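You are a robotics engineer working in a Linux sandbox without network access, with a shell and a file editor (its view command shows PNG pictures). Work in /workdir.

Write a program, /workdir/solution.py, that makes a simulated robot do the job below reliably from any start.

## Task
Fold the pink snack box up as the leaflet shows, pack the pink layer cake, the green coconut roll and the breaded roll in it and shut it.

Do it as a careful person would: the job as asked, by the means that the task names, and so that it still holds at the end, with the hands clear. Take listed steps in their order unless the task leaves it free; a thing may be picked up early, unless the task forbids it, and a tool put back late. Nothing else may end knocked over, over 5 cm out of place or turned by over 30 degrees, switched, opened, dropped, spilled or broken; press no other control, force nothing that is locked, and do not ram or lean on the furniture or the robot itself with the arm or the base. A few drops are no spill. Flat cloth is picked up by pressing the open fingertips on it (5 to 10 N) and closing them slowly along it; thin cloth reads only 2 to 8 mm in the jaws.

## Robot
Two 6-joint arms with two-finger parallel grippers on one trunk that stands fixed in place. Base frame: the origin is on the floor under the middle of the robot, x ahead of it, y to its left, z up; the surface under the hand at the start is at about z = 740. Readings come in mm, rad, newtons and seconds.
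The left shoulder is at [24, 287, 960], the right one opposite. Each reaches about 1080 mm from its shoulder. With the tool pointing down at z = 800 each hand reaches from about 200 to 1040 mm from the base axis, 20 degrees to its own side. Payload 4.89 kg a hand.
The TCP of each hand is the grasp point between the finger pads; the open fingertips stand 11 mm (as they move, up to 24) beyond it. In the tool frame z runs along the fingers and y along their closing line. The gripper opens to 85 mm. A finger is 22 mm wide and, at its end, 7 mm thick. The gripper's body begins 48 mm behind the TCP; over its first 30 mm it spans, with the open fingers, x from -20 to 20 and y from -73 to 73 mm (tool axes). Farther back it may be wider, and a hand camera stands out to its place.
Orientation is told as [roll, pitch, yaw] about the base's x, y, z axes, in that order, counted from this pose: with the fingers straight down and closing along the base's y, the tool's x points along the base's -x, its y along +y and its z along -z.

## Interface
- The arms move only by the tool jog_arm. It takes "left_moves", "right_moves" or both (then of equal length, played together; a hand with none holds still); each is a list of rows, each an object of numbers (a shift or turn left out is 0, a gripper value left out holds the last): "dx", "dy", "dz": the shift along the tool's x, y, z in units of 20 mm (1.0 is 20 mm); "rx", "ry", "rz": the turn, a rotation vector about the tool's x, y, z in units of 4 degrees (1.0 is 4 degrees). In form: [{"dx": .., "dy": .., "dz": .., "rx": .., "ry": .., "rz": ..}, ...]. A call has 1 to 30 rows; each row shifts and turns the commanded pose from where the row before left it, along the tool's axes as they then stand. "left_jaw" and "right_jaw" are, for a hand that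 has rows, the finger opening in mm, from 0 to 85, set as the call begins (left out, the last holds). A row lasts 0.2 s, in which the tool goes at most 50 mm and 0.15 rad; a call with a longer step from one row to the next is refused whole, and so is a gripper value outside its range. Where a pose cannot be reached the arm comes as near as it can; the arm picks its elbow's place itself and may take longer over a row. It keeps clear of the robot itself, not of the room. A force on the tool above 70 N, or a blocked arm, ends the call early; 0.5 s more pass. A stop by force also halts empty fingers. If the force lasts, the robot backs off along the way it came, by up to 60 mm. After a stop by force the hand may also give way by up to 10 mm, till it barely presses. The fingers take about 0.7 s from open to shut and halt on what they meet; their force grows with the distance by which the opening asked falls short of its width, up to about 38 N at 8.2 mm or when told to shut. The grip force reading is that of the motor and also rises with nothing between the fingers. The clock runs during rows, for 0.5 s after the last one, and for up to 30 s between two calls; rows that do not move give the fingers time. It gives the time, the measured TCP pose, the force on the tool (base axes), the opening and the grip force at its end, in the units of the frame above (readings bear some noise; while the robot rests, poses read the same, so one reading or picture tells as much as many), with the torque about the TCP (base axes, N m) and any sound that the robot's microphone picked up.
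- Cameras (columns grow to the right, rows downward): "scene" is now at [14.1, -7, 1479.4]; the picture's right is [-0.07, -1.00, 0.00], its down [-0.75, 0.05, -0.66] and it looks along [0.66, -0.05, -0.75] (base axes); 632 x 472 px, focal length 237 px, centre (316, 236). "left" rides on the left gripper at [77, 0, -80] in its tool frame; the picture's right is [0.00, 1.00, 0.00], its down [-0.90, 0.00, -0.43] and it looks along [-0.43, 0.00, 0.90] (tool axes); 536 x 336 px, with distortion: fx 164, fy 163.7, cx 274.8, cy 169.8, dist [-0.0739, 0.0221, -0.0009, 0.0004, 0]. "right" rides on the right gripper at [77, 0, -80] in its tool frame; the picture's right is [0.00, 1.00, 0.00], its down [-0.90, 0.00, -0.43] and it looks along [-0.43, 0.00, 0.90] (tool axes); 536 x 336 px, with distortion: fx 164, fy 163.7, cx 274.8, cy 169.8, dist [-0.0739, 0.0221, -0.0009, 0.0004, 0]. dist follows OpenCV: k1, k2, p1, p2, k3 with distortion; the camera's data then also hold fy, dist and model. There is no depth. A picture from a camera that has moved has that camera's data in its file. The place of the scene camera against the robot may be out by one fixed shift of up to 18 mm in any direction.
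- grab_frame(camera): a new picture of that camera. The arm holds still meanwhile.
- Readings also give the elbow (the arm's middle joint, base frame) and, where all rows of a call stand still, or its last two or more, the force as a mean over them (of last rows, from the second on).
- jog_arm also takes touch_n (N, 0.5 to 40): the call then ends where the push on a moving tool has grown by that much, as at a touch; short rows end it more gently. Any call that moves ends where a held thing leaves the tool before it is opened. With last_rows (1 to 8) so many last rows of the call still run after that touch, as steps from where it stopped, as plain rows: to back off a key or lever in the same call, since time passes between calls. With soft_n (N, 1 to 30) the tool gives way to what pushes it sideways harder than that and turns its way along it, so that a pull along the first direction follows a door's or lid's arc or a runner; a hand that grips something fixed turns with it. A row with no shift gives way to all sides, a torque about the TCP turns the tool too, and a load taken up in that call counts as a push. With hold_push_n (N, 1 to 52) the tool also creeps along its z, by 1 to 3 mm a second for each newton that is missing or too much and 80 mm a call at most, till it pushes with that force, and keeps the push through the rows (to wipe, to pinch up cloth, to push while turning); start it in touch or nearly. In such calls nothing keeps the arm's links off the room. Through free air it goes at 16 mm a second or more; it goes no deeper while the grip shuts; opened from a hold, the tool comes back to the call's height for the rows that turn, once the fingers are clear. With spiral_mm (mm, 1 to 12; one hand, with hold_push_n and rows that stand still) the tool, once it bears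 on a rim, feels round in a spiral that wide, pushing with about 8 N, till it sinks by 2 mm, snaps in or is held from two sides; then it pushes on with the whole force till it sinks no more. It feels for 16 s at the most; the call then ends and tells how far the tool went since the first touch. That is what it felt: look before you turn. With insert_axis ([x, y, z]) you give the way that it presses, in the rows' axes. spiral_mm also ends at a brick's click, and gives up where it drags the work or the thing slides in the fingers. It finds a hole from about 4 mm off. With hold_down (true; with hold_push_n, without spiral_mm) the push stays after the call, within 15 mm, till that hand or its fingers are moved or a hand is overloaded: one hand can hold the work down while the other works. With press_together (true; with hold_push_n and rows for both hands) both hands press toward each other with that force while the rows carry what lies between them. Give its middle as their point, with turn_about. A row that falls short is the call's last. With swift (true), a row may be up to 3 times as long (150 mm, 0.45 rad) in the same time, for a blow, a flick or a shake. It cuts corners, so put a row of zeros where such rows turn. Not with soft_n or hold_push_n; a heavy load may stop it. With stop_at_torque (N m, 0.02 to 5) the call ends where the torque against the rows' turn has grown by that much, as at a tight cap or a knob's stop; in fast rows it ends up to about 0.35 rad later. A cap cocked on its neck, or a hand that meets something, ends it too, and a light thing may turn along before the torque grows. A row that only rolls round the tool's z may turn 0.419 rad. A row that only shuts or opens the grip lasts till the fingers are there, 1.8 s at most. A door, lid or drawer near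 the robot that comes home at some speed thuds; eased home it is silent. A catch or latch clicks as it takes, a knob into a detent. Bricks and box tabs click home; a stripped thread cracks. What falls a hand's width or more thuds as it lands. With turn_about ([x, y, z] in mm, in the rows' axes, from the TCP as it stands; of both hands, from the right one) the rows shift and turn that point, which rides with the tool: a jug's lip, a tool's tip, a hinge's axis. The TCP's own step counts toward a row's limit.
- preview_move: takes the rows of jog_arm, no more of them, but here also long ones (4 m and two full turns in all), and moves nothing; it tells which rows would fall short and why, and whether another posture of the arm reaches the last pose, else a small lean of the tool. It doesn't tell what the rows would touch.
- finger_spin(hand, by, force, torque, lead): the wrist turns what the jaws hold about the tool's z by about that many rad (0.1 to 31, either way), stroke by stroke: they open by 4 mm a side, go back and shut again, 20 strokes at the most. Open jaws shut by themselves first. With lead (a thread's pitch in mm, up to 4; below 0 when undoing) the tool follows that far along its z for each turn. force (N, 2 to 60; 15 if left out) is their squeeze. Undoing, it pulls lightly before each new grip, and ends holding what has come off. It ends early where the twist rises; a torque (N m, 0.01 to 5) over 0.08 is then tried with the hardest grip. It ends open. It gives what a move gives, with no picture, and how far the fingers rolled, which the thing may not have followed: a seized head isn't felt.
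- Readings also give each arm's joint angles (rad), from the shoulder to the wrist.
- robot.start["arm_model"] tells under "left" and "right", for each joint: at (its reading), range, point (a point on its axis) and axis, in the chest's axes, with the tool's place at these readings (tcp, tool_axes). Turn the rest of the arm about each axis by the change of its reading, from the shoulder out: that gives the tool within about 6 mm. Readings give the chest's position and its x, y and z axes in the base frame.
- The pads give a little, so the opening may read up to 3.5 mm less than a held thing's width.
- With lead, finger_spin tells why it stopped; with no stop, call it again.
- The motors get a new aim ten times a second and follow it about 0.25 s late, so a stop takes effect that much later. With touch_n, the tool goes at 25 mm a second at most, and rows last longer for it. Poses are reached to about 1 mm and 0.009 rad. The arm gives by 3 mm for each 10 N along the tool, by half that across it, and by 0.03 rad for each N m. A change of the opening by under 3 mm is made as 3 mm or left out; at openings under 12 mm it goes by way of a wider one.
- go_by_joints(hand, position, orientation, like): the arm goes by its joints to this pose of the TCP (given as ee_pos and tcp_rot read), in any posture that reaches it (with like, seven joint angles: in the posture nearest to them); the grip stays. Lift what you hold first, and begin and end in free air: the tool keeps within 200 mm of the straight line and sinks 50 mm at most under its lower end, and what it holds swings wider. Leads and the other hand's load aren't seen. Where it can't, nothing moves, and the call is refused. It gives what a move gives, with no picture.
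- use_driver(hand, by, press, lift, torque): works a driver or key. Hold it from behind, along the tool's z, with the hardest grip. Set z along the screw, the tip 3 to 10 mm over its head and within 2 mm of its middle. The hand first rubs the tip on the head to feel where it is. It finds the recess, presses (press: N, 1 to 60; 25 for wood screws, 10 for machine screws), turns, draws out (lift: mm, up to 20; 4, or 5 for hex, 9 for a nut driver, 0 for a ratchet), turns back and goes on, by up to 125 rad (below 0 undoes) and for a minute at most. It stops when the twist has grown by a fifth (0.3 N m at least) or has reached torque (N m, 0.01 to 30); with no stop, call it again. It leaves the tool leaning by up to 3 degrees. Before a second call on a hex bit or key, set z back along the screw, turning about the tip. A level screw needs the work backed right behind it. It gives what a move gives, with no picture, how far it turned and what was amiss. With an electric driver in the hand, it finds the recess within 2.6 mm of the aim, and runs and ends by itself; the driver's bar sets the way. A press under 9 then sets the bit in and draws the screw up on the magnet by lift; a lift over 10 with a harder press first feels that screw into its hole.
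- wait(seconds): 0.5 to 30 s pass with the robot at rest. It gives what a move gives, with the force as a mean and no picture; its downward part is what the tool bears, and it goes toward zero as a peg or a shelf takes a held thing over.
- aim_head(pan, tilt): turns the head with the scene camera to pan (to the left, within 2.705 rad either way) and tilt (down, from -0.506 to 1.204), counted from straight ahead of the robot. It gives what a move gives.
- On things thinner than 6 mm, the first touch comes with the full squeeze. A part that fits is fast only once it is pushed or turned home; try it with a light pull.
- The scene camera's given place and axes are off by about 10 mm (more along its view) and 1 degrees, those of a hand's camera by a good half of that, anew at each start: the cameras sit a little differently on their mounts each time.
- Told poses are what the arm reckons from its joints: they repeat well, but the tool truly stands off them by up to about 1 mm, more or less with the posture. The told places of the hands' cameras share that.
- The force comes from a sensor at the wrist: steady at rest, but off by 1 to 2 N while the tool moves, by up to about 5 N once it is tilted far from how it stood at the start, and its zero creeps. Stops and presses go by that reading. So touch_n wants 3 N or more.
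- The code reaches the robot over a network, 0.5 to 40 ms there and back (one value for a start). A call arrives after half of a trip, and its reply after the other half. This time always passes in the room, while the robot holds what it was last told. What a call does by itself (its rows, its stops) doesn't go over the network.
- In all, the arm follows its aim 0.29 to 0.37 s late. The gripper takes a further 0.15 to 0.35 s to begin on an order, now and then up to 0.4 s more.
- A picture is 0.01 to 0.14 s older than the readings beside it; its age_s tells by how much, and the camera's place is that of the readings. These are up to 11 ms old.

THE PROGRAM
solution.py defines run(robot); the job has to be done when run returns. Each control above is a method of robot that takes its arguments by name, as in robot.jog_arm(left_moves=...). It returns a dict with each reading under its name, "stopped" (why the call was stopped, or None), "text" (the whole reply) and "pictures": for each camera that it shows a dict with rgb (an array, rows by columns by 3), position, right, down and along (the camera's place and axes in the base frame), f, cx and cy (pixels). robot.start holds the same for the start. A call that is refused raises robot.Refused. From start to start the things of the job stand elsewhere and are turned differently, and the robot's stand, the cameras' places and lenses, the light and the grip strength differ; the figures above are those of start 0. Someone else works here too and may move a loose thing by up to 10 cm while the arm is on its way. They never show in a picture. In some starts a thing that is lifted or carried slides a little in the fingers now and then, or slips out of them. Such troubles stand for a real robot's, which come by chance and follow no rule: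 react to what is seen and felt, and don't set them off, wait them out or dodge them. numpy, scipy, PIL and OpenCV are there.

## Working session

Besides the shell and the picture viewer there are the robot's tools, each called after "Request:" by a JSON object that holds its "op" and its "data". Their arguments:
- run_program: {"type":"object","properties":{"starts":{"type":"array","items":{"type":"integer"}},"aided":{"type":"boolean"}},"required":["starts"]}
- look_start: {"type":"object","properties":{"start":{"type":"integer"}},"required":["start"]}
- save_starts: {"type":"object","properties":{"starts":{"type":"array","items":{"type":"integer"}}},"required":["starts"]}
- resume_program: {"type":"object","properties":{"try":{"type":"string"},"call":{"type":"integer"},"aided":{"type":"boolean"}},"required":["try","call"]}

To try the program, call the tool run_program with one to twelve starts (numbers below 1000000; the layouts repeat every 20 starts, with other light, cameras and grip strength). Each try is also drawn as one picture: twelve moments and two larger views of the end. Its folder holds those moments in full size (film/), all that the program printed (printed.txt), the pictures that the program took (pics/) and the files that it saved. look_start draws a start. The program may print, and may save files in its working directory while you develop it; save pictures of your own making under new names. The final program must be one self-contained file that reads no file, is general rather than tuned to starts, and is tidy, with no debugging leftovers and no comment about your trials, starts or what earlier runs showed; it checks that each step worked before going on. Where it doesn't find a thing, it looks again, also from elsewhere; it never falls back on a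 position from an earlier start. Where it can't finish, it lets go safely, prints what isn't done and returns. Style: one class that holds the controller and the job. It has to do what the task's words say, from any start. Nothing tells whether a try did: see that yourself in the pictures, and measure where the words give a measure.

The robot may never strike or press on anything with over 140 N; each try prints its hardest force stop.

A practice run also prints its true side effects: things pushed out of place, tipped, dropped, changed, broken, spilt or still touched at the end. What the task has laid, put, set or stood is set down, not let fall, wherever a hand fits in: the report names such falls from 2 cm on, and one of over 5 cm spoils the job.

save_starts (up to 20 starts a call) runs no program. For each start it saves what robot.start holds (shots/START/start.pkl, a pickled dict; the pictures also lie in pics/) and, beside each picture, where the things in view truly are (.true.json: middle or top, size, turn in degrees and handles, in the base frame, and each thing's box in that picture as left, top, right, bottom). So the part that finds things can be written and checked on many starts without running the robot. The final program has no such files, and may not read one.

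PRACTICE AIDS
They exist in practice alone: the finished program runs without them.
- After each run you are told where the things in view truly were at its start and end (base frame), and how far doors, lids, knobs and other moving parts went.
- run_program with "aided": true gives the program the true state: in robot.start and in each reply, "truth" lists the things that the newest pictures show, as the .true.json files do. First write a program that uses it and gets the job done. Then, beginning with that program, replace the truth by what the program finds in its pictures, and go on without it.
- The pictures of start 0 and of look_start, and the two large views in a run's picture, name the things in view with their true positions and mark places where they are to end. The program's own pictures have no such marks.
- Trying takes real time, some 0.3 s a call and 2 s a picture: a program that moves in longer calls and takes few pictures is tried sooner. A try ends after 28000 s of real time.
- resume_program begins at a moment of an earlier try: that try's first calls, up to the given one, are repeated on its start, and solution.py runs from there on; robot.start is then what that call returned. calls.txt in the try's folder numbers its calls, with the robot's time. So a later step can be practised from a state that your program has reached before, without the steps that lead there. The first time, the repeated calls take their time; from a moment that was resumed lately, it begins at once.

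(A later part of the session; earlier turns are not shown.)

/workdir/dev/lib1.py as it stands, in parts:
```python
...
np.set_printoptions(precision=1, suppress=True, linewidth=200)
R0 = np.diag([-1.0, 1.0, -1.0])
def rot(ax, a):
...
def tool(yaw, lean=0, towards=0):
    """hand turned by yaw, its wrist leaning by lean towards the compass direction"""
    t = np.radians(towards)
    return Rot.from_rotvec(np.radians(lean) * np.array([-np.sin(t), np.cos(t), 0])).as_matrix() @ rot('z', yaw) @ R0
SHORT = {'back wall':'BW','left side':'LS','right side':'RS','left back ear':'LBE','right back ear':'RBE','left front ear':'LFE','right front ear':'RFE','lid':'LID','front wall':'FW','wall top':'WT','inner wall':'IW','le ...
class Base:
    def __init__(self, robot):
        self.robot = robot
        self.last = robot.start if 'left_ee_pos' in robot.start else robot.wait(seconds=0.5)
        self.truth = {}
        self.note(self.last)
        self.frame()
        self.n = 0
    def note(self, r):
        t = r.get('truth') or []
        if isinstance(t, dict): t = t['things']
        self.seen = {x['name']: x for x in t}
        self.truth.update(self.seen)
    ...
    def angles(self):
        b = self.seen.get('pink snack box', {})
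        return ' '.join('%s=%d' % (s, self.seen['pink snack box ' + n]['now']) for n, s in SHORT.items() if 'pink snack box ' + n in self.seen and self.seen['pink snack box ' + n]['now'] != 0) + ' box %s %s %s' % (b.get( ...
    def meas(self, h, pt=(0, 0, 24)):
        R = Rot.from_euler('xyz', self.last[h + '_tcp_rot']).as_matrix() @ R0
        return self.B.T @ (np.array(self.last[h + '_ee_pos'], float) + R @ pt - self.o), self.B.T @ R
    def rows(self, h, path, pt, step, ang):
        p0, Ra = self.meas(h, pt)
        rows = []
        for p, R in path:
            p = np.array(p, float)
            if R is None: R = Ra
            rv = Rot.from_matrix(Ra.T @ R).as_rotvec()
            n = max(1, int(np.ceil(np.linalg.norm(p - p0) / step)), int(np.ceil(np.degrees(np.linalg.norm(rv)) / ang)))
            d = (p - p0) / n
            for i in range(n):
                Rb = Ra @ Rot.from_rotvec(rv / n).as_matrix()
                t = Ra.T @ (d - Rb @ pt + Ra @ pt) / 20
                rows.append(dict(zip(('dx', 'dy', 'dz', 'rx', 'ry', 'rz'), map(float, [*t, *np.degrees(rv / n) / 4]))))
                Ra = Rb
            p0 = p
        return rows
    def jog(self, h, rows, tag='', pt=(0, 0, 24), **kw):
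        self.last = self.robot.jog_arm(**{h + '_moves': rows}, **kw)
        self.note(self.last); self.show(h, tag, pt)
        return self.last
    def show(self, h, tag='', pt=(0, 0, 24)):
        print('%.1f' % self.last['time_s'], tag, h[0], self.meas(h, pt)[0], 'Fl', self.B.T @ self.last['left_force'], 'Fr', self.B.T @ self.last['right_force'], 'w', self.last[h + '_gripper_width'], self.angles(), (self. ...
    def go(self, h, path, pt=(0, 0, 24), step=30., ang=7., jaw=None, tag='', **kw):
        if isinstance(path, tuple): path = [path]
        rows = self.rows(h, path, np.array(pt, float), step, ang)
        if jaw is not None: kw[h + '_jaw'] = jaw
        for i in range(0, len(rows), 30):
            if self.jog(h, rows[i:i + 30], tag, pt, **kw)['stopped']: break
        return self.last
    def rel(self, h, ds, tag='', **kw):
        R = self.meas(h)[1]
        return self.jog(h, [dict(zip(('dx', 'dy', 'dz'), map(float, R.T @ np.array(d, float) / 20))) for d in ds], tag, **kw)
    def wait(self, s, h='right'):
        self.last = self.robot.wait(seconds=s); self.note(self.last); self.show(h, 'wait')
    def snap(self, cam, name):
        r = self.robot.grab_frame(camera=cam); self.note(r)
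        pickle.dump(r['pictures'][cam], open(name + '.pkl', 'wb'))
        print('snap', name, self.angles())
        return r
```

View /workdir/v/b.png

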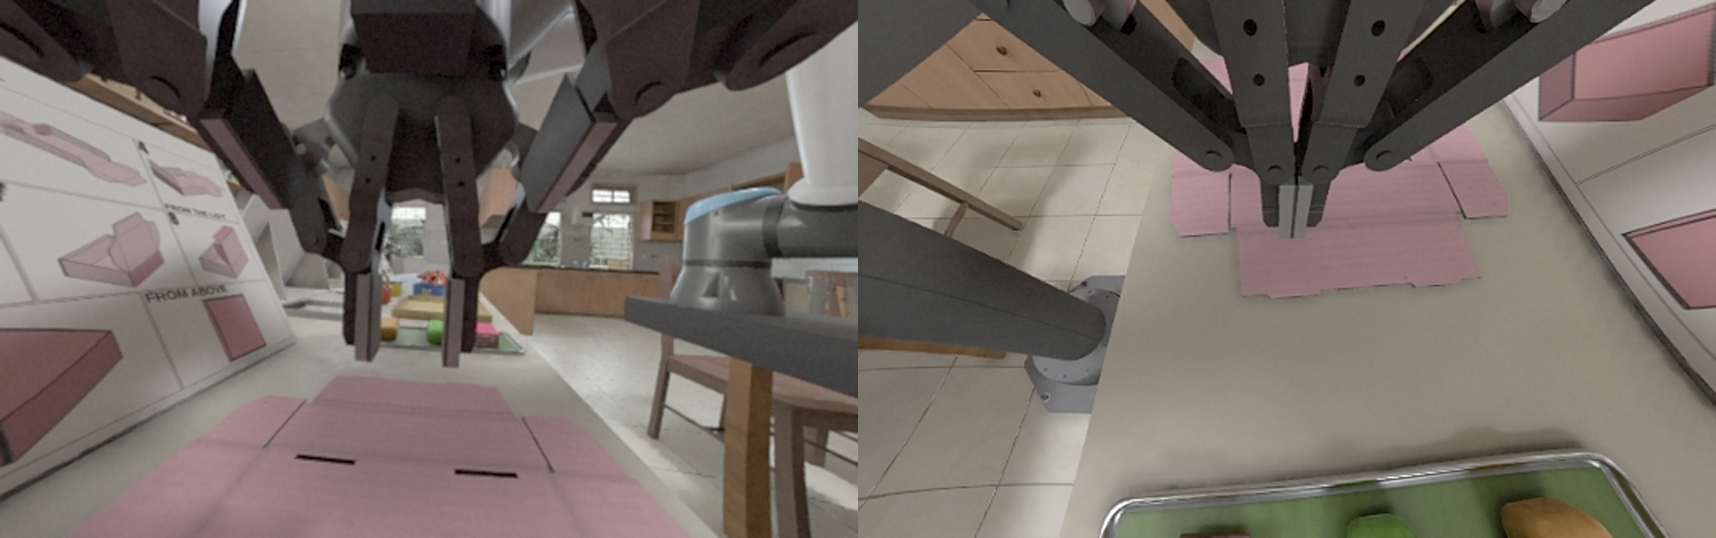

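```bash
cd /workdir && python3 - <<'EOF'
s=open('dev/lib1.py').read()
s=s.replace("self.n = 0\n","self.cmd = {}\n")
s=s.replace("""    def rows(self, h, path, pt, step, ang):
        p0, Ra = self.meas(h, pt)
""","""    def rows(self, h, path, pt, step, ang, sync):
        p0, Ra = self.meas(h, pt)
        if not sync and h in self.cmd:
            p0, Ra = self.cmd[h]; p0 = self.B.T @ (p0 + Ra @ pt - self.o); Ra = self.B.T @ Ra
""")
s=s.replace("""            p0 = p
        return rows""","""            p0 = p
        self.cmd[h] = (self.o + self.B @ (p0 - Ra @ pt), self.B @ Ra)
        return rows""")
s=s.replace("tag='', **kw):\n        if isinstance","tag='', sync=True, **kw):\n        if isinstance").replace("step, ang)\n        if jaw","step, ang, sync)\n        if jaw")
s=s.replace("        self.note(self.last); self.show(h, tag, pt)","        if self.last['stopped']: self.cmd = {}\n        self.note(self.last); self.show(h, tag, pt)")
s=s.replace("class Base:","""def tipz(w):
    return 24.35 - 57 + np.sqrt(57**2 - (w / 2 - 6)**2)
def cs(a):
    return np.cos(np.radians(a)), np.sin(np.radians(a))
class Base:""")
open('dev/lib1.py','w').write(s)
EOF
cat dev/lib1.py > solution.py; cat >> solution.py <<'EOF'
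def run(robot):
    b = Base(robot)
    L = tool(-90, 35, 90)
    b.go('left', [([10, 48, 120], L), ([10, 48, 12], L)], jaw=0)
    b.rel('left', [[0, 0, 0]]*8, 'hold', hold_push_n=12, hold_down=True)
    R = tool(90, 8, 180); w = 60
    pt = np.array([0, w/2, tipz(w)])
    b.go('right', [([-142, -100, 150], R), ([-142, -20, 60], R), ([-142, -20, 4], R)], jaw=w, pt=pt)
    b.go('right', ([-141, -20, 0.5], R), pt=pt)
    for x in (-138, -137, -136, -135, -134, -133):
        b.go('right', ([x, -20, 0.5], R), pt=pt, sync=False)
    for a in (5, 10, 15, 20, 30, 40, 50, 60):
        c, s = cs(a)
        b.go('right', ([-86.6 - 46.4 * c - s, -20, 1.5 + 46.4 * s - c], R), pt=pt, sync=False, step=2, tag='a%d' % a)
    b.snap('right', 'r0'); b.snap('left', 'l0')
    b.go('right', ([-145, -20, 50], R), pt=pt, step=5)
    b.wait(2); b.wait(10); b.wait(30)
    b.go('right', ([-145, -20, 70], R), pt=pt, step=5)
    b.wait(2); b.wait(10)
EOF
```

```text
(no output)
```

Request:
{"op": "run_program", "data": {"starts": [0], "aided": true}}

```text
start 0: the program ran to its end; ended at 91 s after 27 calls; force stops 0; side effects: kue box is still touched; picture: runs/006_start0/film.png
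truly, at the start (base frame, mm): pink snack box middle [639.0, 79.0, 741.0], turned 4.0 degrees; pink layer cake middle [565.0, -247.0, 754.0], turned -90.0 degrees; pink snack box inside top [639.0, 81.0, 743.0], turned 4.0 degrees; green coconut roll middle [640.0, -241.0, 755.0], turned -86.0 degrees; breaded roll middle [715.0, -236.0, 755.0], turned -82.0 degrees; pink snack box back wall middle [632.0, 171.0, 741.0], turned to -0.0 degrees (shut 90.0, open 0.0); pink snack box left side middle [528.0, 71.0, 741.0], turned to -0.0 degrees (shut 90.0, open 0.0); pink snack box left back ear middle [521.0, 162.0, 741.0], turned to 0.0 degrees (shut 90.0, open 0.0); pink snack box right side middle [751.0, 87.0, 741.0], turned to -0.0 degrees (shut 90.0, open 0.0); pink snack box right back ear middle [744.0, 178.0, 741.0], turned to 0.0 degrees (shut 90.0, open 0.0); pink snack box lid middle [626.0, 257.0, 741.0], turned to -0.0 degrees (shut 90.0, open 0.0); pink snack box front wall middle [646.0, -12.0, 741.0], turned to -0.0 degrees (shut 90.0, open 0.0); pink snack box wall top middle [648.0, -41.0, 741.0], turned to -0.0 degrees (shut 90.0, open 0.0); pink snack box left lid wing middle [525.0, 252.0, 741.0], turned to 0.0 degrees (shut 90.0, open 0.0); pink snack box right lid wing middle [726.0, 267.0, 741.0], turned to 0.0 degrees (shut 90.0, open 0.0); pink snack box left front ear middle [535.0, -21.0, 741.0], turned to -0.0 degrees (shut 90.0, open 0.0)
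truly, at the end (base frame, mm): pink snack box middle [641.0, 76.0, 741.0], turned 4.0 degrees; pink layer cake middle [565.0, -247.0, 754.0], turned -90.0 degrees; pink snack box inside top [640.0, 78.0, 743.0], turned 4.0 degrees; green coconut roll middle [640.0, -241.0, 755.0], turned -86.0 degrees; breaded roll middle [715.0, -236.0, 755.0], turned -82.0 degrees; pink snack box back wall middle [634.0, 167.0, 742.0], turned to 0.0 degrees (shut 90.0, open 0.0); pink snack box left side middle [529.0, 67.0, 742.0], turned to 0.0 degrees (shut 90.0, open 0.0); pink snack box right back ear middle [745.0, 175.0, 742.0], turned to 0.0 degrees (shut 90.0, open 0.0); pink snack box left front ear middle [536.0, -25.0, 742.0], turned to 0.0 degrees (shut 90.0, open 0.0); pink snack box lid middle [627.0, 254.0, 742.0], turned to -0.0 degrees (shut 90.0, open 0.0); pink snack box right side middle [752.0, 84.0, 742.0], turned to 0.0 degrees (shut 90.0, open 0.0); pink snack box left back ear middle [523.0, 158.0, 742.0], turned to 0.0 degrees (shut 90.0, open 0.0); pink snack box right lid wing middle [727.0, 264.0, 742.0], turned to 0.0 degrees (shut 90.0, open 0.0); pink snack box front wall middle [648.0, -16.0, 742.0], turned to -0.0 degrees (shut 90.0, open 0.0); pink snack box left lid wing middle [527.0, 249.0, 742.0], turned to 0.0 degrees (shut 90.0, open 0.0); pink snack box wall top middle [650.0, -44.0, 741.0], turned to 0.0 degrees (shut 90.0, open 0.0)
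truly, parts that move: pink snack box back wall turns from 90 (shut) to 0 (open) degrees: -0 at the start, -0 to -0 on the way, 0 at the end; pink snack box left side turns from 90 (shut) to 0 (open) degrees: -0 at the start, -0 to -0 on the way, 0 at the end; pink snack box left back ear turns from 90 (shut) to 0 (open) degrees: 0 at the start, 0 to 0 on the way, 0 at the end; pink snack box right side turns from 90 (shut) to 0 (open) degrees: -0 at the start, -0 to -0 on the way, 0 at the end; pink snack box right back ear turns from 90 (shut) to 0 (open) degrees: 0 at the start, 0 to 0 on the way, 0 at the end; pink snack box lid turns from 90 (shut) to 0 (open) degrees: -0 at the start, -0 to -0 on the way, -0 at the end; pink snack box front wall turns from 90 (shut) to 0 (open) degrees: -0 at the start, -0 to -0 on the way, -0 at the end; pink snack box wall top turns from 90 (shut) to 0 (open) degrees: -0 at the start, -0 to -0 on the way, 0 at the end
 box [640.0, 77.0, 741.0] 4.0 0  
13.4  r [-137.7  -19.7    0.7] Fl [-0.5  4.2 13.1] Fr [0.3 0.9 0.1] w 60.5  box [640.0, 76.0, 741.0] 4.0 0  
14.3  r [-136.8  -19.8    0.9] Fl [-0.5  2.1 12.9] Fr [0.1 0.3 0.3] w 60.5  box [640.0, 76.0, 741.0] 4.0 0  
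15.2  r [-135.8  -19.9    0.8] Fl [-0.2  3.9 13.3] Fr [-0.2  0.2  0. ] w 60.5  box [640.0, 76.0, 741.0] 4.0 0  
16.1  r [-134.8  -20.     0.7] Fl [-0.7  2.1 13.2] Fr [-0.3  0.4  0. ] w 60.5  box [640.0, 76.0, 741.0] 4.0 0  
17.0  r [-134.   -20.     1.4] Fl [-0.5  1.9 13. ] Fr [-1.6  0.5  2. ] w 60.5  box [640.0, 76.0, 741.0] 4.0 0  
18.0  r [-133.5  -20.1    1.4] Fl [-0.3  1.7 13.2] Fr [-1.9  0.7  2.5] w 60.5  box [640.0, 76.0, 741.0] 4.0 0  
19.3 a5 r [-131.7  -19.6    4.5] Fl [-0.4  1.6 12.9] Fr [-0.1  1.  -0.8] w 60.5  box [640.0, 76.0, 741.0] 4.0 0  
20.6 a10 r [-132.6  -19.9    9. ] Fl [-0.4  1.7 13. ] Fr [-0.3  1.2 -0.2] w 60.5  box [640.0, 76.0, 741.0] 4.0 0  
21.9 a15 r [-131.6  -19.8   12.3] Fl [-0.4  1.5 13.2] Fr [ 0.3  0.9 -0.7] w 60.5  box [640.0, 76.0, 741.0] 4.0 0  
23.2 a20 r [-129.8  -20.5   16.3] Fl [-0.5  1.6 13.2] Fr [ 0.3  0.7 -1. ] w 60.5  box [640.0, 76.0, 741.0] 4.0 0  
24.9 a30 r [-126.7  -19.8   24.2] Fl [-0.3  1.3 13.2] Fr [-0.1  0.6 -1.1] w 60.5  box [640.0, 76.0, 741.0] 4.0 0  
26.6 a40 r [-121.7  -19.8   30.4] Fl [-0.2  1.3 13. ] Fr [-0.3  0.4 -0.4] w 60.5  box [640.0, 76.0, 741.0] 4.0 0  
28.4 a50 r [-116.   -19.9   36.8] Fl [-0.   1.2 13.2] Fr [ 0.2 -0.  -0.7] w 60.5  box [640.0, 76.0, 741.0] 4.0 0  
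30.1 a60 r [-110.1  -19.9   41.2] Fl [-0.3  1.1 13.3] Fr [0.  0.7 0.2] w 60.5  box [640.0, 76.0, 741.0] 4.0 0  
snap r0  box [640.0, 76.0, 741.0] 4.0 0
snap l0  box [640.0, 76.0, 741.0] 4.0 0
32.5  r [-145.   -20.4   50.4] Fl [-0.3  1.2 13.2] Fr [ 0.1  0.9 -1.3] w 60.5  box [640.0, 76.0, 741.0] 4.0 0  
35.0 wait r [-114.6  -20.4   49.7] Fl [-0.1  1.3 13.1] Fr [ 0.4  0.9 -1.1] w 60.5  box [640.0, 76.0, 741.0] 4.0 0  
45.5 wait r [-114.6  -20.4   49.8] Fl [-0.1  1.  13.3] Fr [ 0.5  1.  -1.4] w 60.5  box [640.0, 76.0, 741.0] 4.0 0  
76.1 wait r [-114.5  -20.3   49.7] Fl [-0.6  1.4 13.3] Fr [ 0.1  1.  -1. ] w 60.5  box [640.0, 76.0, 741.0] 4.0 0  
77.6  r [-144.6  -20.3   69.3] Fl [-0.4  1.3 13. ] Fr [-0.5  0.5 -0.6] w 60.5  box [641.0, 76.0, 741.0] 4.0 0  
80.1 wait r [-114.2  -20.3   68.7] Fl [-0.5  1.3 13.3] Fr [-0.2  0.7 -0.7] w 60.5  box [641.0, 76.0, 741.0] 4.0 0  
90.7 wait r [-114.2  -20.3   68.7] Fl [-0.1  1.1 12.9] Fr [-0.4  0.9 -0.6] w 60.5  box [641.0, 76.0, 741.0] 4.0 0
```

```bash
cd /workdir && cat > dev/pr <<'EOF'
#!/bin/bash
d=$(ls -d /workdir/runs/* | tail -${1:-1} | head -1); echo $d; cut -c1-${2:-200} $d/printed.txt | sed 's/\.0,/,/g; s/  */ /g'
EOF
chmod +x dev/pr; dev/pr
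```

```text
/workdir/runs/006_start0
4.3 l [ 9.2 47.9 11.7] Fl [0.7 0.4 0. ] Fr [0.1 0.3 0. ] w 0.0 box [639, 79, 741.0] 4.0 0 
6.6 hold l [10.9 44.4 9. ] Fl [-0.6 4.5 13. ] Fr [-0.3 -0.2 0.1] w 0.0 box [640, 77, 741.0] 4.0 0 
11.6 r [-142.6 -19.8 4.3] Fl [ 0.1 3.8 10.8] Fr [0.4 1. 0.3] w 59.9 box [640, 77, 741.0] 4.0 0 
12.5 r [-140.6 -20.3 0.5] Fl [-0. 3.7 12.5] Fr [-0.2 1.4 1.3] w 60.5 box [640, 77, 741.0] 4.0 0 
13.4 r [-137.7 -19.7 0.7] Fl [-0.5 4.2 13.1] Fr [0.3 0.9 0.1] w 60.5 box [640, 76, 741.0] 4.0 0 
14.3 r [-136.8 -19.8 0.9] Fl [-0.5 2.1 12.9] Fr [0.1 0.3 0.3] w 60.5 box [640, 76, 741.0] 4.0 0 
15.2 r [-135.8 -19.9 0.8] Fl [-0.2 3.9 13.3] Fr [-0.2 0.2 0. ] w 60.5 box [640, 76, 741.0] 4.0 0 
16.1 r [-134.8 -20. 0.7] Fl [-0.7 2.1 13.2] Fr [-0.3 0.4 0. ] w 60.5 box [640, 76, 741.0] 4.0 0 
17.0 r [-134. -20. 1.4] Fl [-0.5 1.9 13. ] Fr [-1.6 0.5 2. ] w 60.5 box [640, 76, 741.0] 4.0 0 
18.0 r [-133.5 -20.1 1.4] Fl [-0.3 1.7 13.2] Fr [-1.9 0.7 2.5] w 60.5 box [640, 76, 741.0] 4.0 0 
19.3 a5 r [-131.7 -19.6 4.5] Fl [-0.4 1.6 12.9] Fr [-0.1 1. -0.8] w 60.5 box [640, 76, 741.0] 4.0 0 
20.6 a10 r [-132.6 -19.9 9. ] Fl [-0.4 1.7 13. ] Fr [-0.3 1.2 -0.2] w 60.5 box [640, 76, 741.0] 4.0 0 
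21.9 a15 r [-131.6 -19.8 12.3] Fl [-0.4 1.5 13.2] Fr [ 0.3 0.9 -0.7] w 60.5 box [640, 76, 741.0] 4.0 0 
23.2 a20 r [-129.8 -20.5 16.3] Fl [-0.5 1.6 13.2] Fr [ 0.3 0.7 -1. ] w 60.5 box [640, 76, 741.0] 4.0 0 
24.9 a30 r [-126.7 -19.8 24.2] Fl [-0.3 1.3 13.2] Fr [-0.1 0.6 -1.1] w 60.5 box [640, 76, 741.0] 4.0 0 
26.6 a40 r [-121.7 -19.8 30.4] Fl [-0.2 1.3 13. ] Fr [-0.3 0.4 -0.4] w 60.5 box [640, 76, 741.0] 4.0 0 
28.4 a50 r [-116. -19.9 36.8] Fl [-0. 1.2 13.2] Fr [ 0.2 -0. -0.7] w 60.5 box [640, 76, 741.0] 4.0 0 
30.1 a60 r [-110.1 -19.9 41.2] Fl [-0.3 1.1 13.3] Fr [0. 0.7 0.2] w 60.5 box [640, 76, 741.0] 4.0 0 
snap r0 box [640, 76, 741.0] 4.0 0
snap l0 box [640, 76, 741.0] 4.0 0
32.5 r [-145. -20.4 50.4] Fl [-0.3 1.2 13.2] Fr [ 0.1 0.9 -1.3] w 60.5 box [640, 76, 741.0] 4.0 0 
35.0 wait r [-114.6 -20.4 49.7] Fl [-0.1 1.3 13.1] Fr [ 0.4 0.9 -1.1] w 60.5 box [640, 76, 741.0] 4.0 0 
45.5 wait r [-114.6 -20.4 49.8] Fl [-0.1 1. 13.3] Fr [ 0.5 1. -1.4] w 60.5 box [640, 76, 741.0] 4.0 0 
76.1 wait r [-114.5 -20.3 49.7] Fl [-0.6 1.4 13.3] Fr [ 0.1 1. -1. ] w 60.5 box [640, 76, 741.0] 4.0 0 
77.6 r [-144.6 -20.3 69.3] Fl [-0.4 1.3 13. ] Fr [-0.5 0.5 -0.6] w 60.5 box [641, 76, 741.0] 4.0 0 
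80.1 wait r [-114.2 -20.3 68.7] Fl [-0.5 1.3 13.3] Fr [-0.2 0.7 -0.7] w 60.5 box [641, 76, 741.0] 4.0 0 
90.7 wait r [-114.2 -20.3 68.7] Fl [-0.1 1.1 12.9] Fr [-0.4 0.9 -0.6] w 60.5 box [641, 76, 741.0] 4.0 0 
```

```bash
cd /workdir && python3 - <<'EOF'
s=open('dev/lib1.py').read()
s=s.replace("R0 = np.diag","""import builtins
LOG = open('log.txt', 'w')
def print(*a):
    builtins.print(*a, file=LOG, flush=True)
R0 = np.diag""",1)
open('dev/lib1.py','w').write(s)
EOF
sed -i 's#\$d/printed.txt#$d/log.txt#' dev/pr
cat dev/lib1.py > solution.py; cat >> solution.py <<'EOF'
def run(robot):
    b = Base(robot)
    L = tool(-90, 35, 90)
    b.go('left', [([10, 148, 120], L), ([10, 148, 12], L)], jaw=0)
    b.go('left', ([10, 148, 4], L), step=2)
    b.show = lambda *a: None
    R = tool(0, 3, 0)
    pt = np.array([-11, 0, 24])
    b.go('right', [([-142, -100, 150], R), ([-142, -20, 60], R), ([-142, -20, 6], R)], jaw=0, pt=pt)
    for x in np.arange(-138, -126, .8):
        b.go('right', ([x, -20, 5], R), pt=pt)
        b.go('right', ([x, -20, -.5], R), pt=pt, step=1.5)
        print(b.meas('right', pt)[0], b.last['right_force'], b.angles())
        b.rel('right', [[0, 0, 6]])
    R = tool(90, 3, 90)
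    for x0 in (0, 43):
        b.go('right', [([-140, -20, 20], None), ([x0, -178, 20], R)], pt=pt)
        for y in np.arange(-177, -164, 1):
            b.go('right', ([x0, y, 5], R), pt=pt)
            b.go('right', ([x0, y, -.5], R), pt=pt, step=1.5)
            print(b.meas('right', pt)[0], b.last['right_force'], b.angles())
            b.rel('right', [[0, 0, 6]])
EOF
```

```text
(no output)
```

Request:
{"op": "run_program", "data": {"starts": [0], "aided": true}}

```text
start 0: the program ran to its end; ended at 158 s after 128 calls; force stops 0; side effects: kue box lid is still touched; picture: runs/007_start0/film.png
truly, at the start (base frame, mm): pink snack box middle [639.0, 79.0, 741.0], turned 4.0 degrees; pink layer cake middle [565.0, -247.0, 754.0], turned -90.0 degrees; pink snack box inside top [639.0, 81.0, 743.0], turned 4.0 degrees; green coconut roll middle [640.0, -241.0, 755.0], turned -86.0 degrees; breaded roll middle [715.0, -236.0, 755.0], turned -82.0 degrees; pink snack box back wall middle [632.0, 171.0, 741.0], turned to -0.0 degrees (shut 90.0, open 0.0); pink snack box left side middle [528.0, 71.0, 741.0], turned to -0.0 degrees (shut 90.0, open 0.0); pink snack box left back ear middle [521.0, 162.0, 741.0], turned to 0.0 degrees (shut 90.0, open 0.0); pink snack box right side middle [751.0, 87.0, 741.0], turned to -0.0 degrees (shut 90.0, open 0.0); pink snack box right back ear middle [744.0, 178.0, 741.0], turned to 0.0 degrees (shut 90.0, open 0.0); pink snack box lid middle [626.0, 257.0, 741.0], turned to -0.0 degrees (shut 90.0, open 0.0); pink snack box front wall middle [646.0, -12.0, 741.0], turned to -0.0 degrees (shut 90.0, open 0.0); pink snack box wall top middle [648.0, -41.0, 741.0], turned to -0.0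 degrees (shut 90.0, open 0.0); pink snack box left lid wing middle [525.0, 252.0, 741.0], turned to 0.0 degrees (shut 90.0, open 0.0); pink snack box right lid wing middle [726.0, 267.0, 741.0], turned to 0.0 degrees (shut 90.0, open 0.0); pink snack box left front ear middle [535.0, -21.0, 741.0], turned to -0.0 degrees (shut 90.0, open 0.0)
truly, at the end (base frame, mm): pink snack box middle [640.0, 79.0, 742.0], turned 4.0 degrees; pink layer cake middle [565.0, -247.0, 754.0], turned -90.0 degrees; pink snack box inside top [640.0, 81.0, 743.0], turned 4.0 degrees; green coconut roll middle [640.0, -241.0, 755.0], turned -86.0 degrees; breaded roll middle [715.0, -236.0, 755.0], turned -82.0 degrees; pink snack box lid middle [627.0, 257.0, 741.0], turned to 0.0 degrees (shut 90.0, open 0.0); pink snack box inner wall middle [651.0, -69.0, 742.0], turned to 0.0 degrees (shut 90.0, open 0.0); pink snack box wall top middle [649.0, -41.0, 742.0], turned to -0.0 degrees (shut 90.0, open 0.0); pink snack box back wall middle [633.0, 171.0, 741.0], turned to -0.0 degrees (shut 90.0, open 0.0); pink snack box front wall middle [647.0, -12.0, 742.0], turned to 0.0 degrees (shut 90.0, open 0.0); pink snack box right lid wing middle [727.0, 267.0, 742.0], turned to 0.0 degrees (shut 90.0, open 0.0); pink snack box lid flap middle [621.0, 339.0, 741.0], turned to 0.0 degrees (shut 90.0, open 0.0); pink snack box right front ear middle [758.0, -5.0, 742.0], turned to 0.0 degrees (shut 90.0, open 0.0); pink snack box left lid wing middle [526.0, 252.0, 742.0], turned to 0.0 degrees (shut 90.0, open 0.0); pink snack box right back ear middle [744.0, 178.0, 742.0], turned to 0.0 degrees (shut 90.0, open 0.0); pink snack box left back ear middle [522.0, 162.0, 742.0], turned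 to 0.0 degrees (shut 90.0, open 0.0)
truly, parts that move: pink snack box back wall turns from 90 (shut) to 0 (open) degrees: -0 at the start, -0 to -0 on the way, -0 at the end; pink snack box left side turns from 90 (shut) to 0 (open) degrees: -0 at the start, -0 to -0 on the way, -0 at the end; pink snack box left back ear turns from 90 (shut) to 0 (open) degrees: 0 at the start, 0 to 0 on the way, 0 at the end; pink snack box right side turns from 90 (shut) to 0 (open) degrees: -0 at the start, -0 to -0 on the way, 0 at the end; pink snack box right back ear turns from 90 (shut) to 0 (open) degrees: 0 at the start, 0 to 0 on the way, 0 at the end; pink snack box lid turns from 90 (shut) to 0 (open) degrees: -0 at the start, -0 to -0 on the way, 0 at the end; pink snack box front wall turns from 90 (shut) to 0 (open) degrees: -0 at the start, -0 to -0 on the way, 0 at the end; pink snack box wall top turns from 90 (shut) to 0 (open) degrees: -0 at the start, -0 to -0 on the way, -0 at the end
```

```bash
cd /workdir && dev/pr 1 90
```

```text
/workdir/runs/007_start0
4.3 l [ 9.4 148. 11.9] Fl [0.6 0.4 0. ] Fr [-0. -0.2 -0.3] w 0.0 box [639, 79, 7
5.8 l [ 9.8 148.5 9. ] Fl [-2.5 -0.7 12.9] Fr [-0. -0.2 -0.2] w 0.0 box [640, 79.0
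[-138.1 -20.5 0. ] [0.3, 0.4, 0.9] box [640, 79, 742.0] 4.0 0
[-137.3 -20.3 0.1] [-0.5, 0.2, 1.6] box [640, 79, 742.0] 4.0 0
[-136.5 -19.8 -0. ] [-0.5, 0.8, 1.3] box [640, 79, 742.0] 4.0 0
[-135.5 -19.7 0.3] [-1.8, 0.8, 0.8] box [640, 79, 742.0] 4.0 0
[-134.5 -19.4 2.7] [-1.2, -1, 6.1] box [640, 79, 742.0] 4.0 0
[-133.7 -19.9 2.6] [-2.4, -1.9, 8.9] box [640, 79, 742.0] 4.0 0
[-132.6 -19.6 2.7] [-0.8, 2.3, 5.6] box [640, 79, 742.0] 4.0 0
[-132.7 -19.8 2.9] [-1.2, -1.1, 6.3] box [640, 79, 742.0] 4.0 0
[-131.8 -20. 2.8] [-4.8, -1.3, 8.9] box [640, 79, 742.0] 4.0 0
[-130.8 -19.6 2.7] [-1.7, -0.8, 8.7] box [640, 79, 742.0] 4.0 0
[-130. -20.1 2.7] [-1.8, -0.6, 6.1] box [640, 79, 742.0] 4.0 0
[-129. -19.3 3. ] [-4.2, -0.6, 6.5] box [640, 79, 742.0] 4.0 0
[-128.1 -19.9 2.7] [-1.2, 0, 5.0] box [640, 79, 742.0] 4.0 0
[-128.1 -19.5 2.5] [-4.5, -2, 8.7] box [640, 79, 742.0] 4.0 0
[-126.5 -19.5 2.7] [-1.4, -1.2, 8.7] box [640, 79, 742.0] 4.0 0
[ 1. -176.8 -0.1] [-0.4, 0, 2.1] box [640, 79, 742.0] 4.0 0
[ 0.8 -176.4 -0.2] [-1.1, 0.2, 1.8] box [640, 79, 742.0] 4.0 0
[ -0.6 -175.6 0.3] [-0.3, -0.2, 1.6] box [640, 79, 742.0] 4.0 0
[ -0.3 -174.2 0.1] [-0.3, 1.3, 2.5] box [640, 79, 742.0] 4.0 0
[ -0.3 -172.7 0.1] [-0.1, 0.5, 2.9] box [640, 79, 742.0] 4.0 0
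[ -0.3 -172.2 0.2] [-0.8, 0, -0.1] box [640, 79, 742.0] 4.0 0
[ 0.1 -170.6 3. ] [-0.2, 3, 7.8] box [640, 79, 742.0] 4.0 0
[ 0.6 -169.8 2.8] [-1.9, -0.8, 8.3] box [640, 79, 742.0] 4.0 0
[ -0.1 -169.3 2.6] [-2.1, -2.6, 7.0] box [640, 79, 742.0] 4.0 0
[ 0.1 -168.2 2.8] [-0.4, -0.1, 6.1] box [640, 79, 742.0] 4.0 0
[ 0.5 -166.8 2.9] [-2.6, -0.5, 7.8] box [640, 79, 742.0] 4.0 0
[ 0. -166. 2.7] [-1.7, -0.2, 7.5] box [640, 79, 742.0] 4.0 0
[ 0.2 -164.5 3. ] [-1.3, -0.6, 6.1] box [640, 79, 742.0] 4.0 0
[ 43. -177.1 0.2] [0.4, 0.6, 2.0] box [640, 79, 742.0] 4.0 0
[ 43.6 -175.8 0.2] [-0.1, 0.8, 1.6] box [640, 79, 742.0] 4.0 0
[ 43. -175.3 0.2] [-0.6, 0.3, 1.5] box [640, 79, 742.0] 4.0 0
[ 43.1 -174. 3.1] [-1.6, -0.9, 8.1] box [640, 79, 742.0] 4.0 0
[ 43.2 -172.5 2.8] [-4.6, -0.6, 8.4] box [640, 79, 742.0] 4.0 0
[ 43.7 -172.2 2.9] [-2.2, -0.1, 8.0] box [640, 79, 742.0] 4.0 0
[ 43.1 -170.6 3. ] [-2, -0.1, 7.9] box [640, 79, 742.0] 4.0 0
[ 43.6 -170.2 2.9] [0.1, -0.3, 7.3] box [640, 79, 742.0] 4.0 0
[ 43.4 -169.2 2.7] [-0.9, 0, 5.5] box [640, 79, 742.0] 4.0 0
[ 42.9 -168. 2.8] [-1.7, -0.3, 7.2] box [640, 79, 742.0] 4.0 0
[ 42.7 -167.5 2.8] [-2.6, -2.8, 6.9] box [640, 79, 742.0] 4.0 0
[ 43.4 -166.6 2.7] [-2.5, -2.3, 6.6] box [640, 79, 742.0] 4.0 0
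[ 43.1 -164.4 2.9] [-2.1, -0.4, 7.5] box [640, 79, 742.0] 4.0 0
```

```bash
cd /workdir && cat dev/lib1.py > solution.py; cat >> solution.py <<'EOF'
def run(robot):
    b = Base(robot)
    L = tool(-90, 35, 90)
    b.go('left', [([10, 48, 120], L), ([10, 48, 12], L)], jaw=0)
    b.go('left', ([10, 48, 4], L), step=2)
    R = tool(0, 0, 180); w = 0
    pt = np.array([-11, 0, 24])
    b.go('right', [([-142, -100, 150], R), ([-142, -20, 60], R), ([-142, -20, 4], R)], jaw=w, pt=pt)
    b.go('right', ([-141, -20, 0.3], R), pt=pt)
    for x in (-138, -136, -135, -134, -133):
        b.go('right', ([x, -20, 0.3], R), pt=pt, sync=False)
    for a in (5, 10, 15, 20, 30, 40, 50, 60):
        c, s = cs(a)
        b.go('right', ([-86.6 - 46.4 * c - s, -20, 1.3 + 46.4 * s - c], R), pt=pt, sync=False, step=2, tag='a%d' % a)
    b.snap('right', 'r0'); b.snap('left', 'l0')
    b.go('right', ([-145, -20, 50], R), pt=pt, step=5)
    b.wait(2); b.wait(10); b.wait(30)
EOF
```

```text
(no output)
```

Request:
{"op": "run_program", "data": {"starts": [0], "aided": true}}

```text
start 0: the program ran to its end; ended at 74 s after 23 calls; force stops 0; side effects: kue box is still touched; picture: runs/008_start0/film.png
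truly, at the start (base frame, mm): pink snack box middle [639.0, 79.0, 741.0], turned 4.0 degrees; pink layer cake middle [565.0, -247.0, 754.0], turned -90.0 degrees; pink snack box inside top [639.0, 81.0, 743.0], turned 4.0 degrees; green coconut roll middle [640.0, -241.0, 755.0], turned -86.0 degrees; breaded roll middle [715.0, -236.0, 755.0], turned -82.0 degrees; pink snack box back wall middle [632.0, 171.0, 741.0], turned to -0.0 degrees (shut 90.0, open 0.0); pink snack box left side middle [528.0, 71.0, 741.0], turned to -0.0 degrees (shut 90.0, open 0.0); pink snack box left back ear middle [521.0, 162.0, 741.0], turned to 0.0 degrees (shut 90.0, open 0.0); pink snack box right side middle [751.0, 87.0, 741.0], turned to -0.0 degrees (shut 90.0, open 0.0); pink snack box right back ear middle [744.0, 178.0, 741.0], turned to 0.0 degrees (shut 90.0, open 0.0); pink snack box lid middle [626.0, 257.0, 741.0], turned to -0.0 degrees (shut 90.0, open 0.0); pink snack box front wall middle [646.0, -12.0, 741.0], turned to -0.0 degrees (shut 90.0, open 0.0); pink snack box wall top middle [648.0, -41.0, 741.0], turned to -0.0 degrees (shut 90.0, open 0.0); pink snack box left lid wing middle [525.0, 252.0, 741.0], turned to 0.0 degrees (shut 90.0, open 0.0); pink snack box right lid wing middle [726.0, 267.0, 741.0], turned to 0.0 degrees (shut 90.0, open 0.0); pink snack box left front ear middle [535.0, -21.0, 741.0], turned to -0.0 degrees (shut 90.0, open 0.0)
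truly, at the end (base frame, mm): pink snack box middle [641.0, 79.0, 741.0], turned 4.0 degrees; pink layer cake middle [565.0, -247.0, 754.0], turned -90.0 degrees; green coconut roll middle [640.0, -241.0, 755.0], turned -86.0 degrees; breaded roll middle [715.0, -236.0, 755.0], turned -82.0 degrees; pink snack box back wall middle [634.0, 171.0, 741.0], turned to 0.0 degrees (shut 90.0, open 0.0); pink snack box left side middle [530.0, 70.0, 742.0], turned to 1.3 degrees (shut 90.0, open 0.0); pink snack box right back ear middle [745.0, 179.0, 741.0], turned to 0.0 degrees (shut 90.0, open 0.0); pink snack box left front ear middle [537.0, -22.0, 742.0], turned to -0.0 degrees (shut 90.0, open 0.0); pink snack box lid middle [627.0, 257.0, 741.0], turned to -0.0 degrees (shut 90.0, open 0.0); pink snack box right side middle [752.0, 88.0, 741.0], turned to 0.0 degrees (shut 90.0, open 0.0); pink snack box left back ear middle [523.0, 161.0, 742.0], turned to 0.0 degrees (shut 90.0, open 0.0); pink snack box right lid wing middle [727.0, 268.0, 741.0], turned to 0.0 degrees (shut 90.0, open 0.0); pink snack box front wall middle [648.0, -12.0, 742.0], turned to -0.0 degrees (shut 90.0, open 0.0); pink snack box left lid wing middle [526.0, 252.0, 741.0], turned to 0.0 degrees (shut 90.0, open 0.0); pink snack box wall top middle [650.0, -41.0, 741.0], turned to 0.0 degrees (shut 90.0, open 0.0); pink snack box right front ear middle [759.0, -4.0, 742.0], turned to -0.0 degrees (shut 90.0, open 0.0)
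truly, parts that move: pink snack box back wall turns from 90 (shut) to 0 (open) degrees: -0 at the start, -0 to -0 on the way, 0 at the end; pink snack box left side turns from 90 (shut) to 0 (open) degrees: -0 at the start, -0 to 1.8 on the way, 1.3 at the end; pink snack box left back ear turns from 90 (shut) to 0 (open) degrees: 0 at the start, 0 to 0 on the way, 0 at the end; pink snack box right side turns from 90 (shut) to 0 (open) degrees: -0 at the start, -0 to -0 on the way, 0 at the end; pink snack box right back ear turns from 90 (shut) to 0 (open) degrees: 0 at the start, 0 to 0 on the way, 0 at the end; pink snack box lid turns from 90 (shut) to 0 (open) degrees: -0 at the start, -0 to -0 on the way, -0 at the end; pink snack box front wall turns from 90 (shut) to 0 (open) degrees: -0 at the start, -0 to -0 on the way, -0 at the end; pink snack box wall top turns from 90 (shut) to 0 (open) degrees: -0 at the start, -0 to -0 on the way, 0 at the end
```

```bash
cd /workdir && dev/pr
```

```text
/workdir/runs/008_start0
4.3 l [ 9.2 47.9 11.7] Fl [0.7 0.4 0. ] Fr [0.1 0.3 0. ] w 0.0 box [639, 79, 741.0] 4.0 0 
5.8 l [10.5 48.2 9.1] Fl [-2.7 0.1 11.3] Fr [0.2 0.1 0. ] w 0.0 box [639, 79, 741.0] 4.0 0 
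10.3 r [-142.1 -20.2 3.9] Fl [-2.3 -0. 12. ] Fr [-0.5 0.7 0.4] w 0.0 box [640, 79, 741.0] 4.0 0 
11.3 r [-141. -20.1 -0. ] Fl [-2. -0.1 11.7] Fr [-0.5 0.7 1.4] w 0.0 box [640, 79, 741.0] 4.0 0 
12.2 r [-138.1 -19.8 0.2] Fl [-1.9 -0.1 11.9] Fr [-0.3 0.6 0.6] w 0.0 box [640, 79, 741.0] 4.0 0 
13.1 r [-136.2 -19.9 0.5] Fl [-1.9 -0.1 11.7] Fr [-0.1 0.3 0.3] w 0.0 box [640, 79, 741.0] 4.0 0 
14.0 r [-135.4 -20. 0.5] Fl [-1.7 -0.2 11.3] Fr [-0.3 0.2 0. ] w 0.0 box [640, 79, 741.0] 4.0 0 
14.9 r [-135.3 -19.6 0.5] Fl [-1.4 0.1 11.4] Fr [-2.3 -1. -0.3] w 0.0 box [640, 79, 741.0] 4.0 0 
15.8 r [-134.4 -19.9 0.4] Fl [-0.1 -0.1 10.9] Fr [-3.2 -0.1 0.3] w 0.0 box [640, 79, 741.0] 4.0 0 
17.2 a5 r [-134.3 -19.4 3.8] Fl [ 0.5 -0.1 10.9] Fr [-2.5 0.2 0. ] w 0.0 LS=1 box [641, 79, 741.0] 4.0 0 
18.5 a10 r [-132.1 -19.7 8.2] Fl [ 0.7 -0.1 11.1] Fr [-0.3 0.7 -0.8] w 0.0 LS=1 box [641, 79, 741.0] 4.0 0 
19.8 a15 r [-131.4 -19.7 11.6] Fl [ 0.6 -0.3 11. ] Fr [ 0. 0.2 -0.7] w 0.0 LS=1 box [641, 79, 741.0] 4.0 0 
21.1 a20 r [-130.5 -20. 16. ] Fl [ 0.4 -0.1 11. ] Fr [-0.3 0.3 -0.4] w 0.0 LS=1 box [641, 79, 741.0] 4.0 0 
22.8 a30 r [-127.2 -19.6 23.2] Fl [ 0.7 -0.3 10.9] Fr [-0.2 0.7 -0.5] w 0.0 LS=1 box [641, 79, 741.0] 4.0 0 
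24.5 a40 r [-122.3 -19.7 29.6] Fl [ 0.4 -0.2 10.9] Fr [-0.3 -0.1 -0.4] w 0.0 LS=1 box [641, 79, 741.0] 4.0 0 
26.2 a50 r [-117. -19.6 36. ] Fl [ 0.8 -0.2 10.7] Fr [-0.4 0.2 -0.4] w 0.0 LS=1 box [641, 79, 741.0] 4.0 0 
28.0 a60 r [-110.7 -19.8 40.6] Fl [ 0.6 -0.1 11. ] Fr [-0.3 -0.5 0.1] w 0.0 LS=1 box [641, 79, 741.0] 4.0 0 
snap r0 LS=1 box [641, 79, 741.0] 4.0 0
snap l0 LS=1 box [641, 79, 741.0] 4.0 0
30.4 r [-144.5 -19.6 50.3] Fl [ 0.7 -0.1 11.1] Fr [0.2 0.7 0.5] w 0.0 LS=1 box [641, 79, 741.0] 4.0 0 
32.9 wait r [-155.4 -19.7 50.4] Fl [ 0.7 -0.2 10.7] Fr [-0. 0.8 0.6] w 0.0 LS=1 box [641, 79, 741.0] 4.0 0 
43.4 wait r [-155.4 -19.7 50.4] Fl [ 0.6 -0.4 10.9] Fr [0.1 0.8 0.1] w 0.0 LS=1 box [641, 79, 741.0] 4.0 0 
74.0 wait r [-155.5 -19.7 50.4] Fl [ 0.6 -0.2 10.9] Fr [-0. 0.8 0.2] w 0.0 LS=1 box [641, 79, 741.0] 4.0 0 
```

```bash
cd /workdir && cat dev/lib1.py > solution.py; cat >> solution.py <<'EOF'
def run(robot):
    b = Base(robot)
    L = tool(-90, 35, 90)
    b.go('left', [([10, 48, 120], L), ([10, 48, 12], L)], jaw=0)
    b.go('left', ([10, 48, -1], L), step=2)
    R = tool(0, 0, 180); w = 0
    pt = np.array([-11, 0, 24])
    b.go('right', [([-142, -100, 150], R), ([-142, -20, 60], R), ([-142, -20, 4], R)], jaw=w, pt=pt)
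    b.go('right', ([-141, -20, 0.3], R), pt=pt)
    for x in (-136, -134, -132, -130, -129):
        b.go('right', ([x, -20, 0.3], R), pt=pt, sync=False)
    for a in (2, 5, 10, 15, 20, 30, 40, 50, 60):
        c, s = cs(a)
        b.go('right', ([-86.6 - 42.4 * c - s, -20, 1.3 + 44.4 * s - c], R), pt=pt, sync=False, step=5, tag='a%d' % a)
    b.snap('right', 'r0'); b.snap('left', 'l0')
    b.go('right', ([-145, -20, 50], R), pt=pt, step=5)
    b.wait(2); b.wait(10); b.wait(30)
EOF
```

```text
(no output)
```

Request:
{"op": "run_program", "data": {"starts": [0], "aided": true}}

```text
start 0: the program ran to its end; ended at 72 s after 24 calls; force stops 0; side effects: kue box is still touched; picture: runs/009_start0/film.png
truly, at the start (base frame, mm): pink snack box middle [639.0, 79.0, 741.0], turned 4.0 degrees; pink layer cake middle [565.0, -247.0, 754.0], turned -90.0 degrees; pink snack box inside top [639.0, 81.0, 743.0], turned 4.0 degrees; green coconut roll middle [640.0, -241.0, 755.0], turned -86.0 degrees; breaded roll middle [715.0, -236.0, 755.0], turned -82.0 degrees; pink snack box back wall middle [632.0, 171.0, 741.0], turned to -0.0 degrees (shut 90.0, open 0.0); pink snack box left side middle [528.0, 71.0, 741.0], turned to -0.0 degrees (shut 90.0, open 0.0); pink snack box left back ear middle [521.0, 162.0, 741.0], turned to 0.0 degrees (shut 90.0, open 0.0); pink snack box right side middle [751.0, 87.0, 741.0], turned to -0.0 degrees (shut 90.0, open 0.0); pink snack box right back ear middle [744.0, 178.0, 741.0], turned to 0.0 degrees (shut 90.0, open 0.0); pink snack box lid middle [626.0, 257.0, 741.0], turned to -0.0 degrees (shut 90.0, open 0.0); pink snack box front wall middle [646.0, -12.0, 741.0], turned to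 -0.0 degrees (shut 90.0, open 0.0); pink snack box wall top middle [648.0, -41.0, 741.0], turned to -0.0 degrees (shut 90.0, open 0.0); pink snack box left lid wing middle [525.0, 252.0, 741.0], turned to 0.0 degrees (shut 90.0, open 0.0); pink snack box right lid wing middle [726.0, 267.0, 741.0], turned to 0.0 degrees (shut 90.0, open 0.0); pink snack box left front ear middle [535.0, -21.0, 741.0], turned to -0.0 degrees (shut 90.0, open 0.0)
truly, at the end (base frame, mm): pink snack box middle [643.0, 80.0, 741.0], turned 5.0 degrees; pink layer cake middle [565.0, -247.0, 754.0], turned -90.0 degrees; green coconut roll middle [640.0, -241.0, 755.0], turned -86.0 degrees; breaded roll middle [715.0, -236.0, 755.0], turned -82.0 degrees; pink snack box back wall middle [635.0, 171.0, 742.0], turned to 0.0 degrees (shut 90.0, open 0.0); pink snack box left side middle [531.0, 71.0, 742.0], turned to 0.5 degrees (shut 90.0, open 0.0); pink snack box right back ear middle [746.0, 180.0, 742.0], turned to 0.0 degrees (shut 90.0, open 0.0); pink snack box left front ear middle [539.0, -21.0, 742.0], turned to -0.0 degrees (shut 90.0, open 0.0); pink snack box lid middle [628.0, 258.0, 742.0], turned to -0.0 degrees (shut 90.0, open 0.0); pink snack box right side middle [754.0, 89.0, 742.0], turned to 0.0 degrees (shut 90.0, open 0.0); pink snack box left back ear middle [524.0, 162.0, 742.0], turned to 0.0 degrees (shut 90.0, open 0.0); pink snack box right lid wing middle [728.0, 269.0, 742.0], turned to 0.0 degrees (shut 90.0, open 0.0); pink snack box front wall middle [650.0, -12.0, 742.0], turned to -0.0 degrees (shut 90.0, open 0.0); pink snack box left lid wing middle [527.0, 252.0, 742.0], turned to 0.0 degrees (shut 90.0, open 0.0); pink snack box wall top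 middle [653.0, -40.0, 742.0], turned to -0.0 degrees (shut 90.0, open 0.0); pink snack box right front ear middle [762.0, -3.0, 742.0], turned to -0.0 degrees (shut 90.0, open 0.0)
truly, parts that move: pink snack box back wall turns from 90 (shut) to 0 (open) degrees: -0 at the start, -0 to -0 on the way, 0 at the end; pink snack box left side turns from 90 (shut) to 0 (open) degrees: -0 at the start, -0 to 6.6 on the way, 0.5 at the end; pink snack box left back ear turns from 90 (shut) to 0 (open) degrees: 0 at the start, 0 to 0 on the way, 0 at the end; pink snack box right side turns from 90 (shut) to 0 (open) degrees: -0 at the start, -0 to -0 on the way, 0 at the end; pink snack box right back ear turns from 90 (shut) to 0 (open) degrees: 0 at the start, 0 to 0 on the way, 0 at the end; pink snack box lid turns from 90 (shut) to 0 (open) degrees: -0 at the start, -0 to -0 on the way, -0 at the end; pink snack box front wall turns from 90 (shut) to 0 (open) degrees: -0 at the start, -0 to -0 on the way, -0 at the end; pink snack box wall top turns from 90 (shut) to 0 (open) degrees: -0 at the start, -0 to -0 on the way, -0 at the end
```

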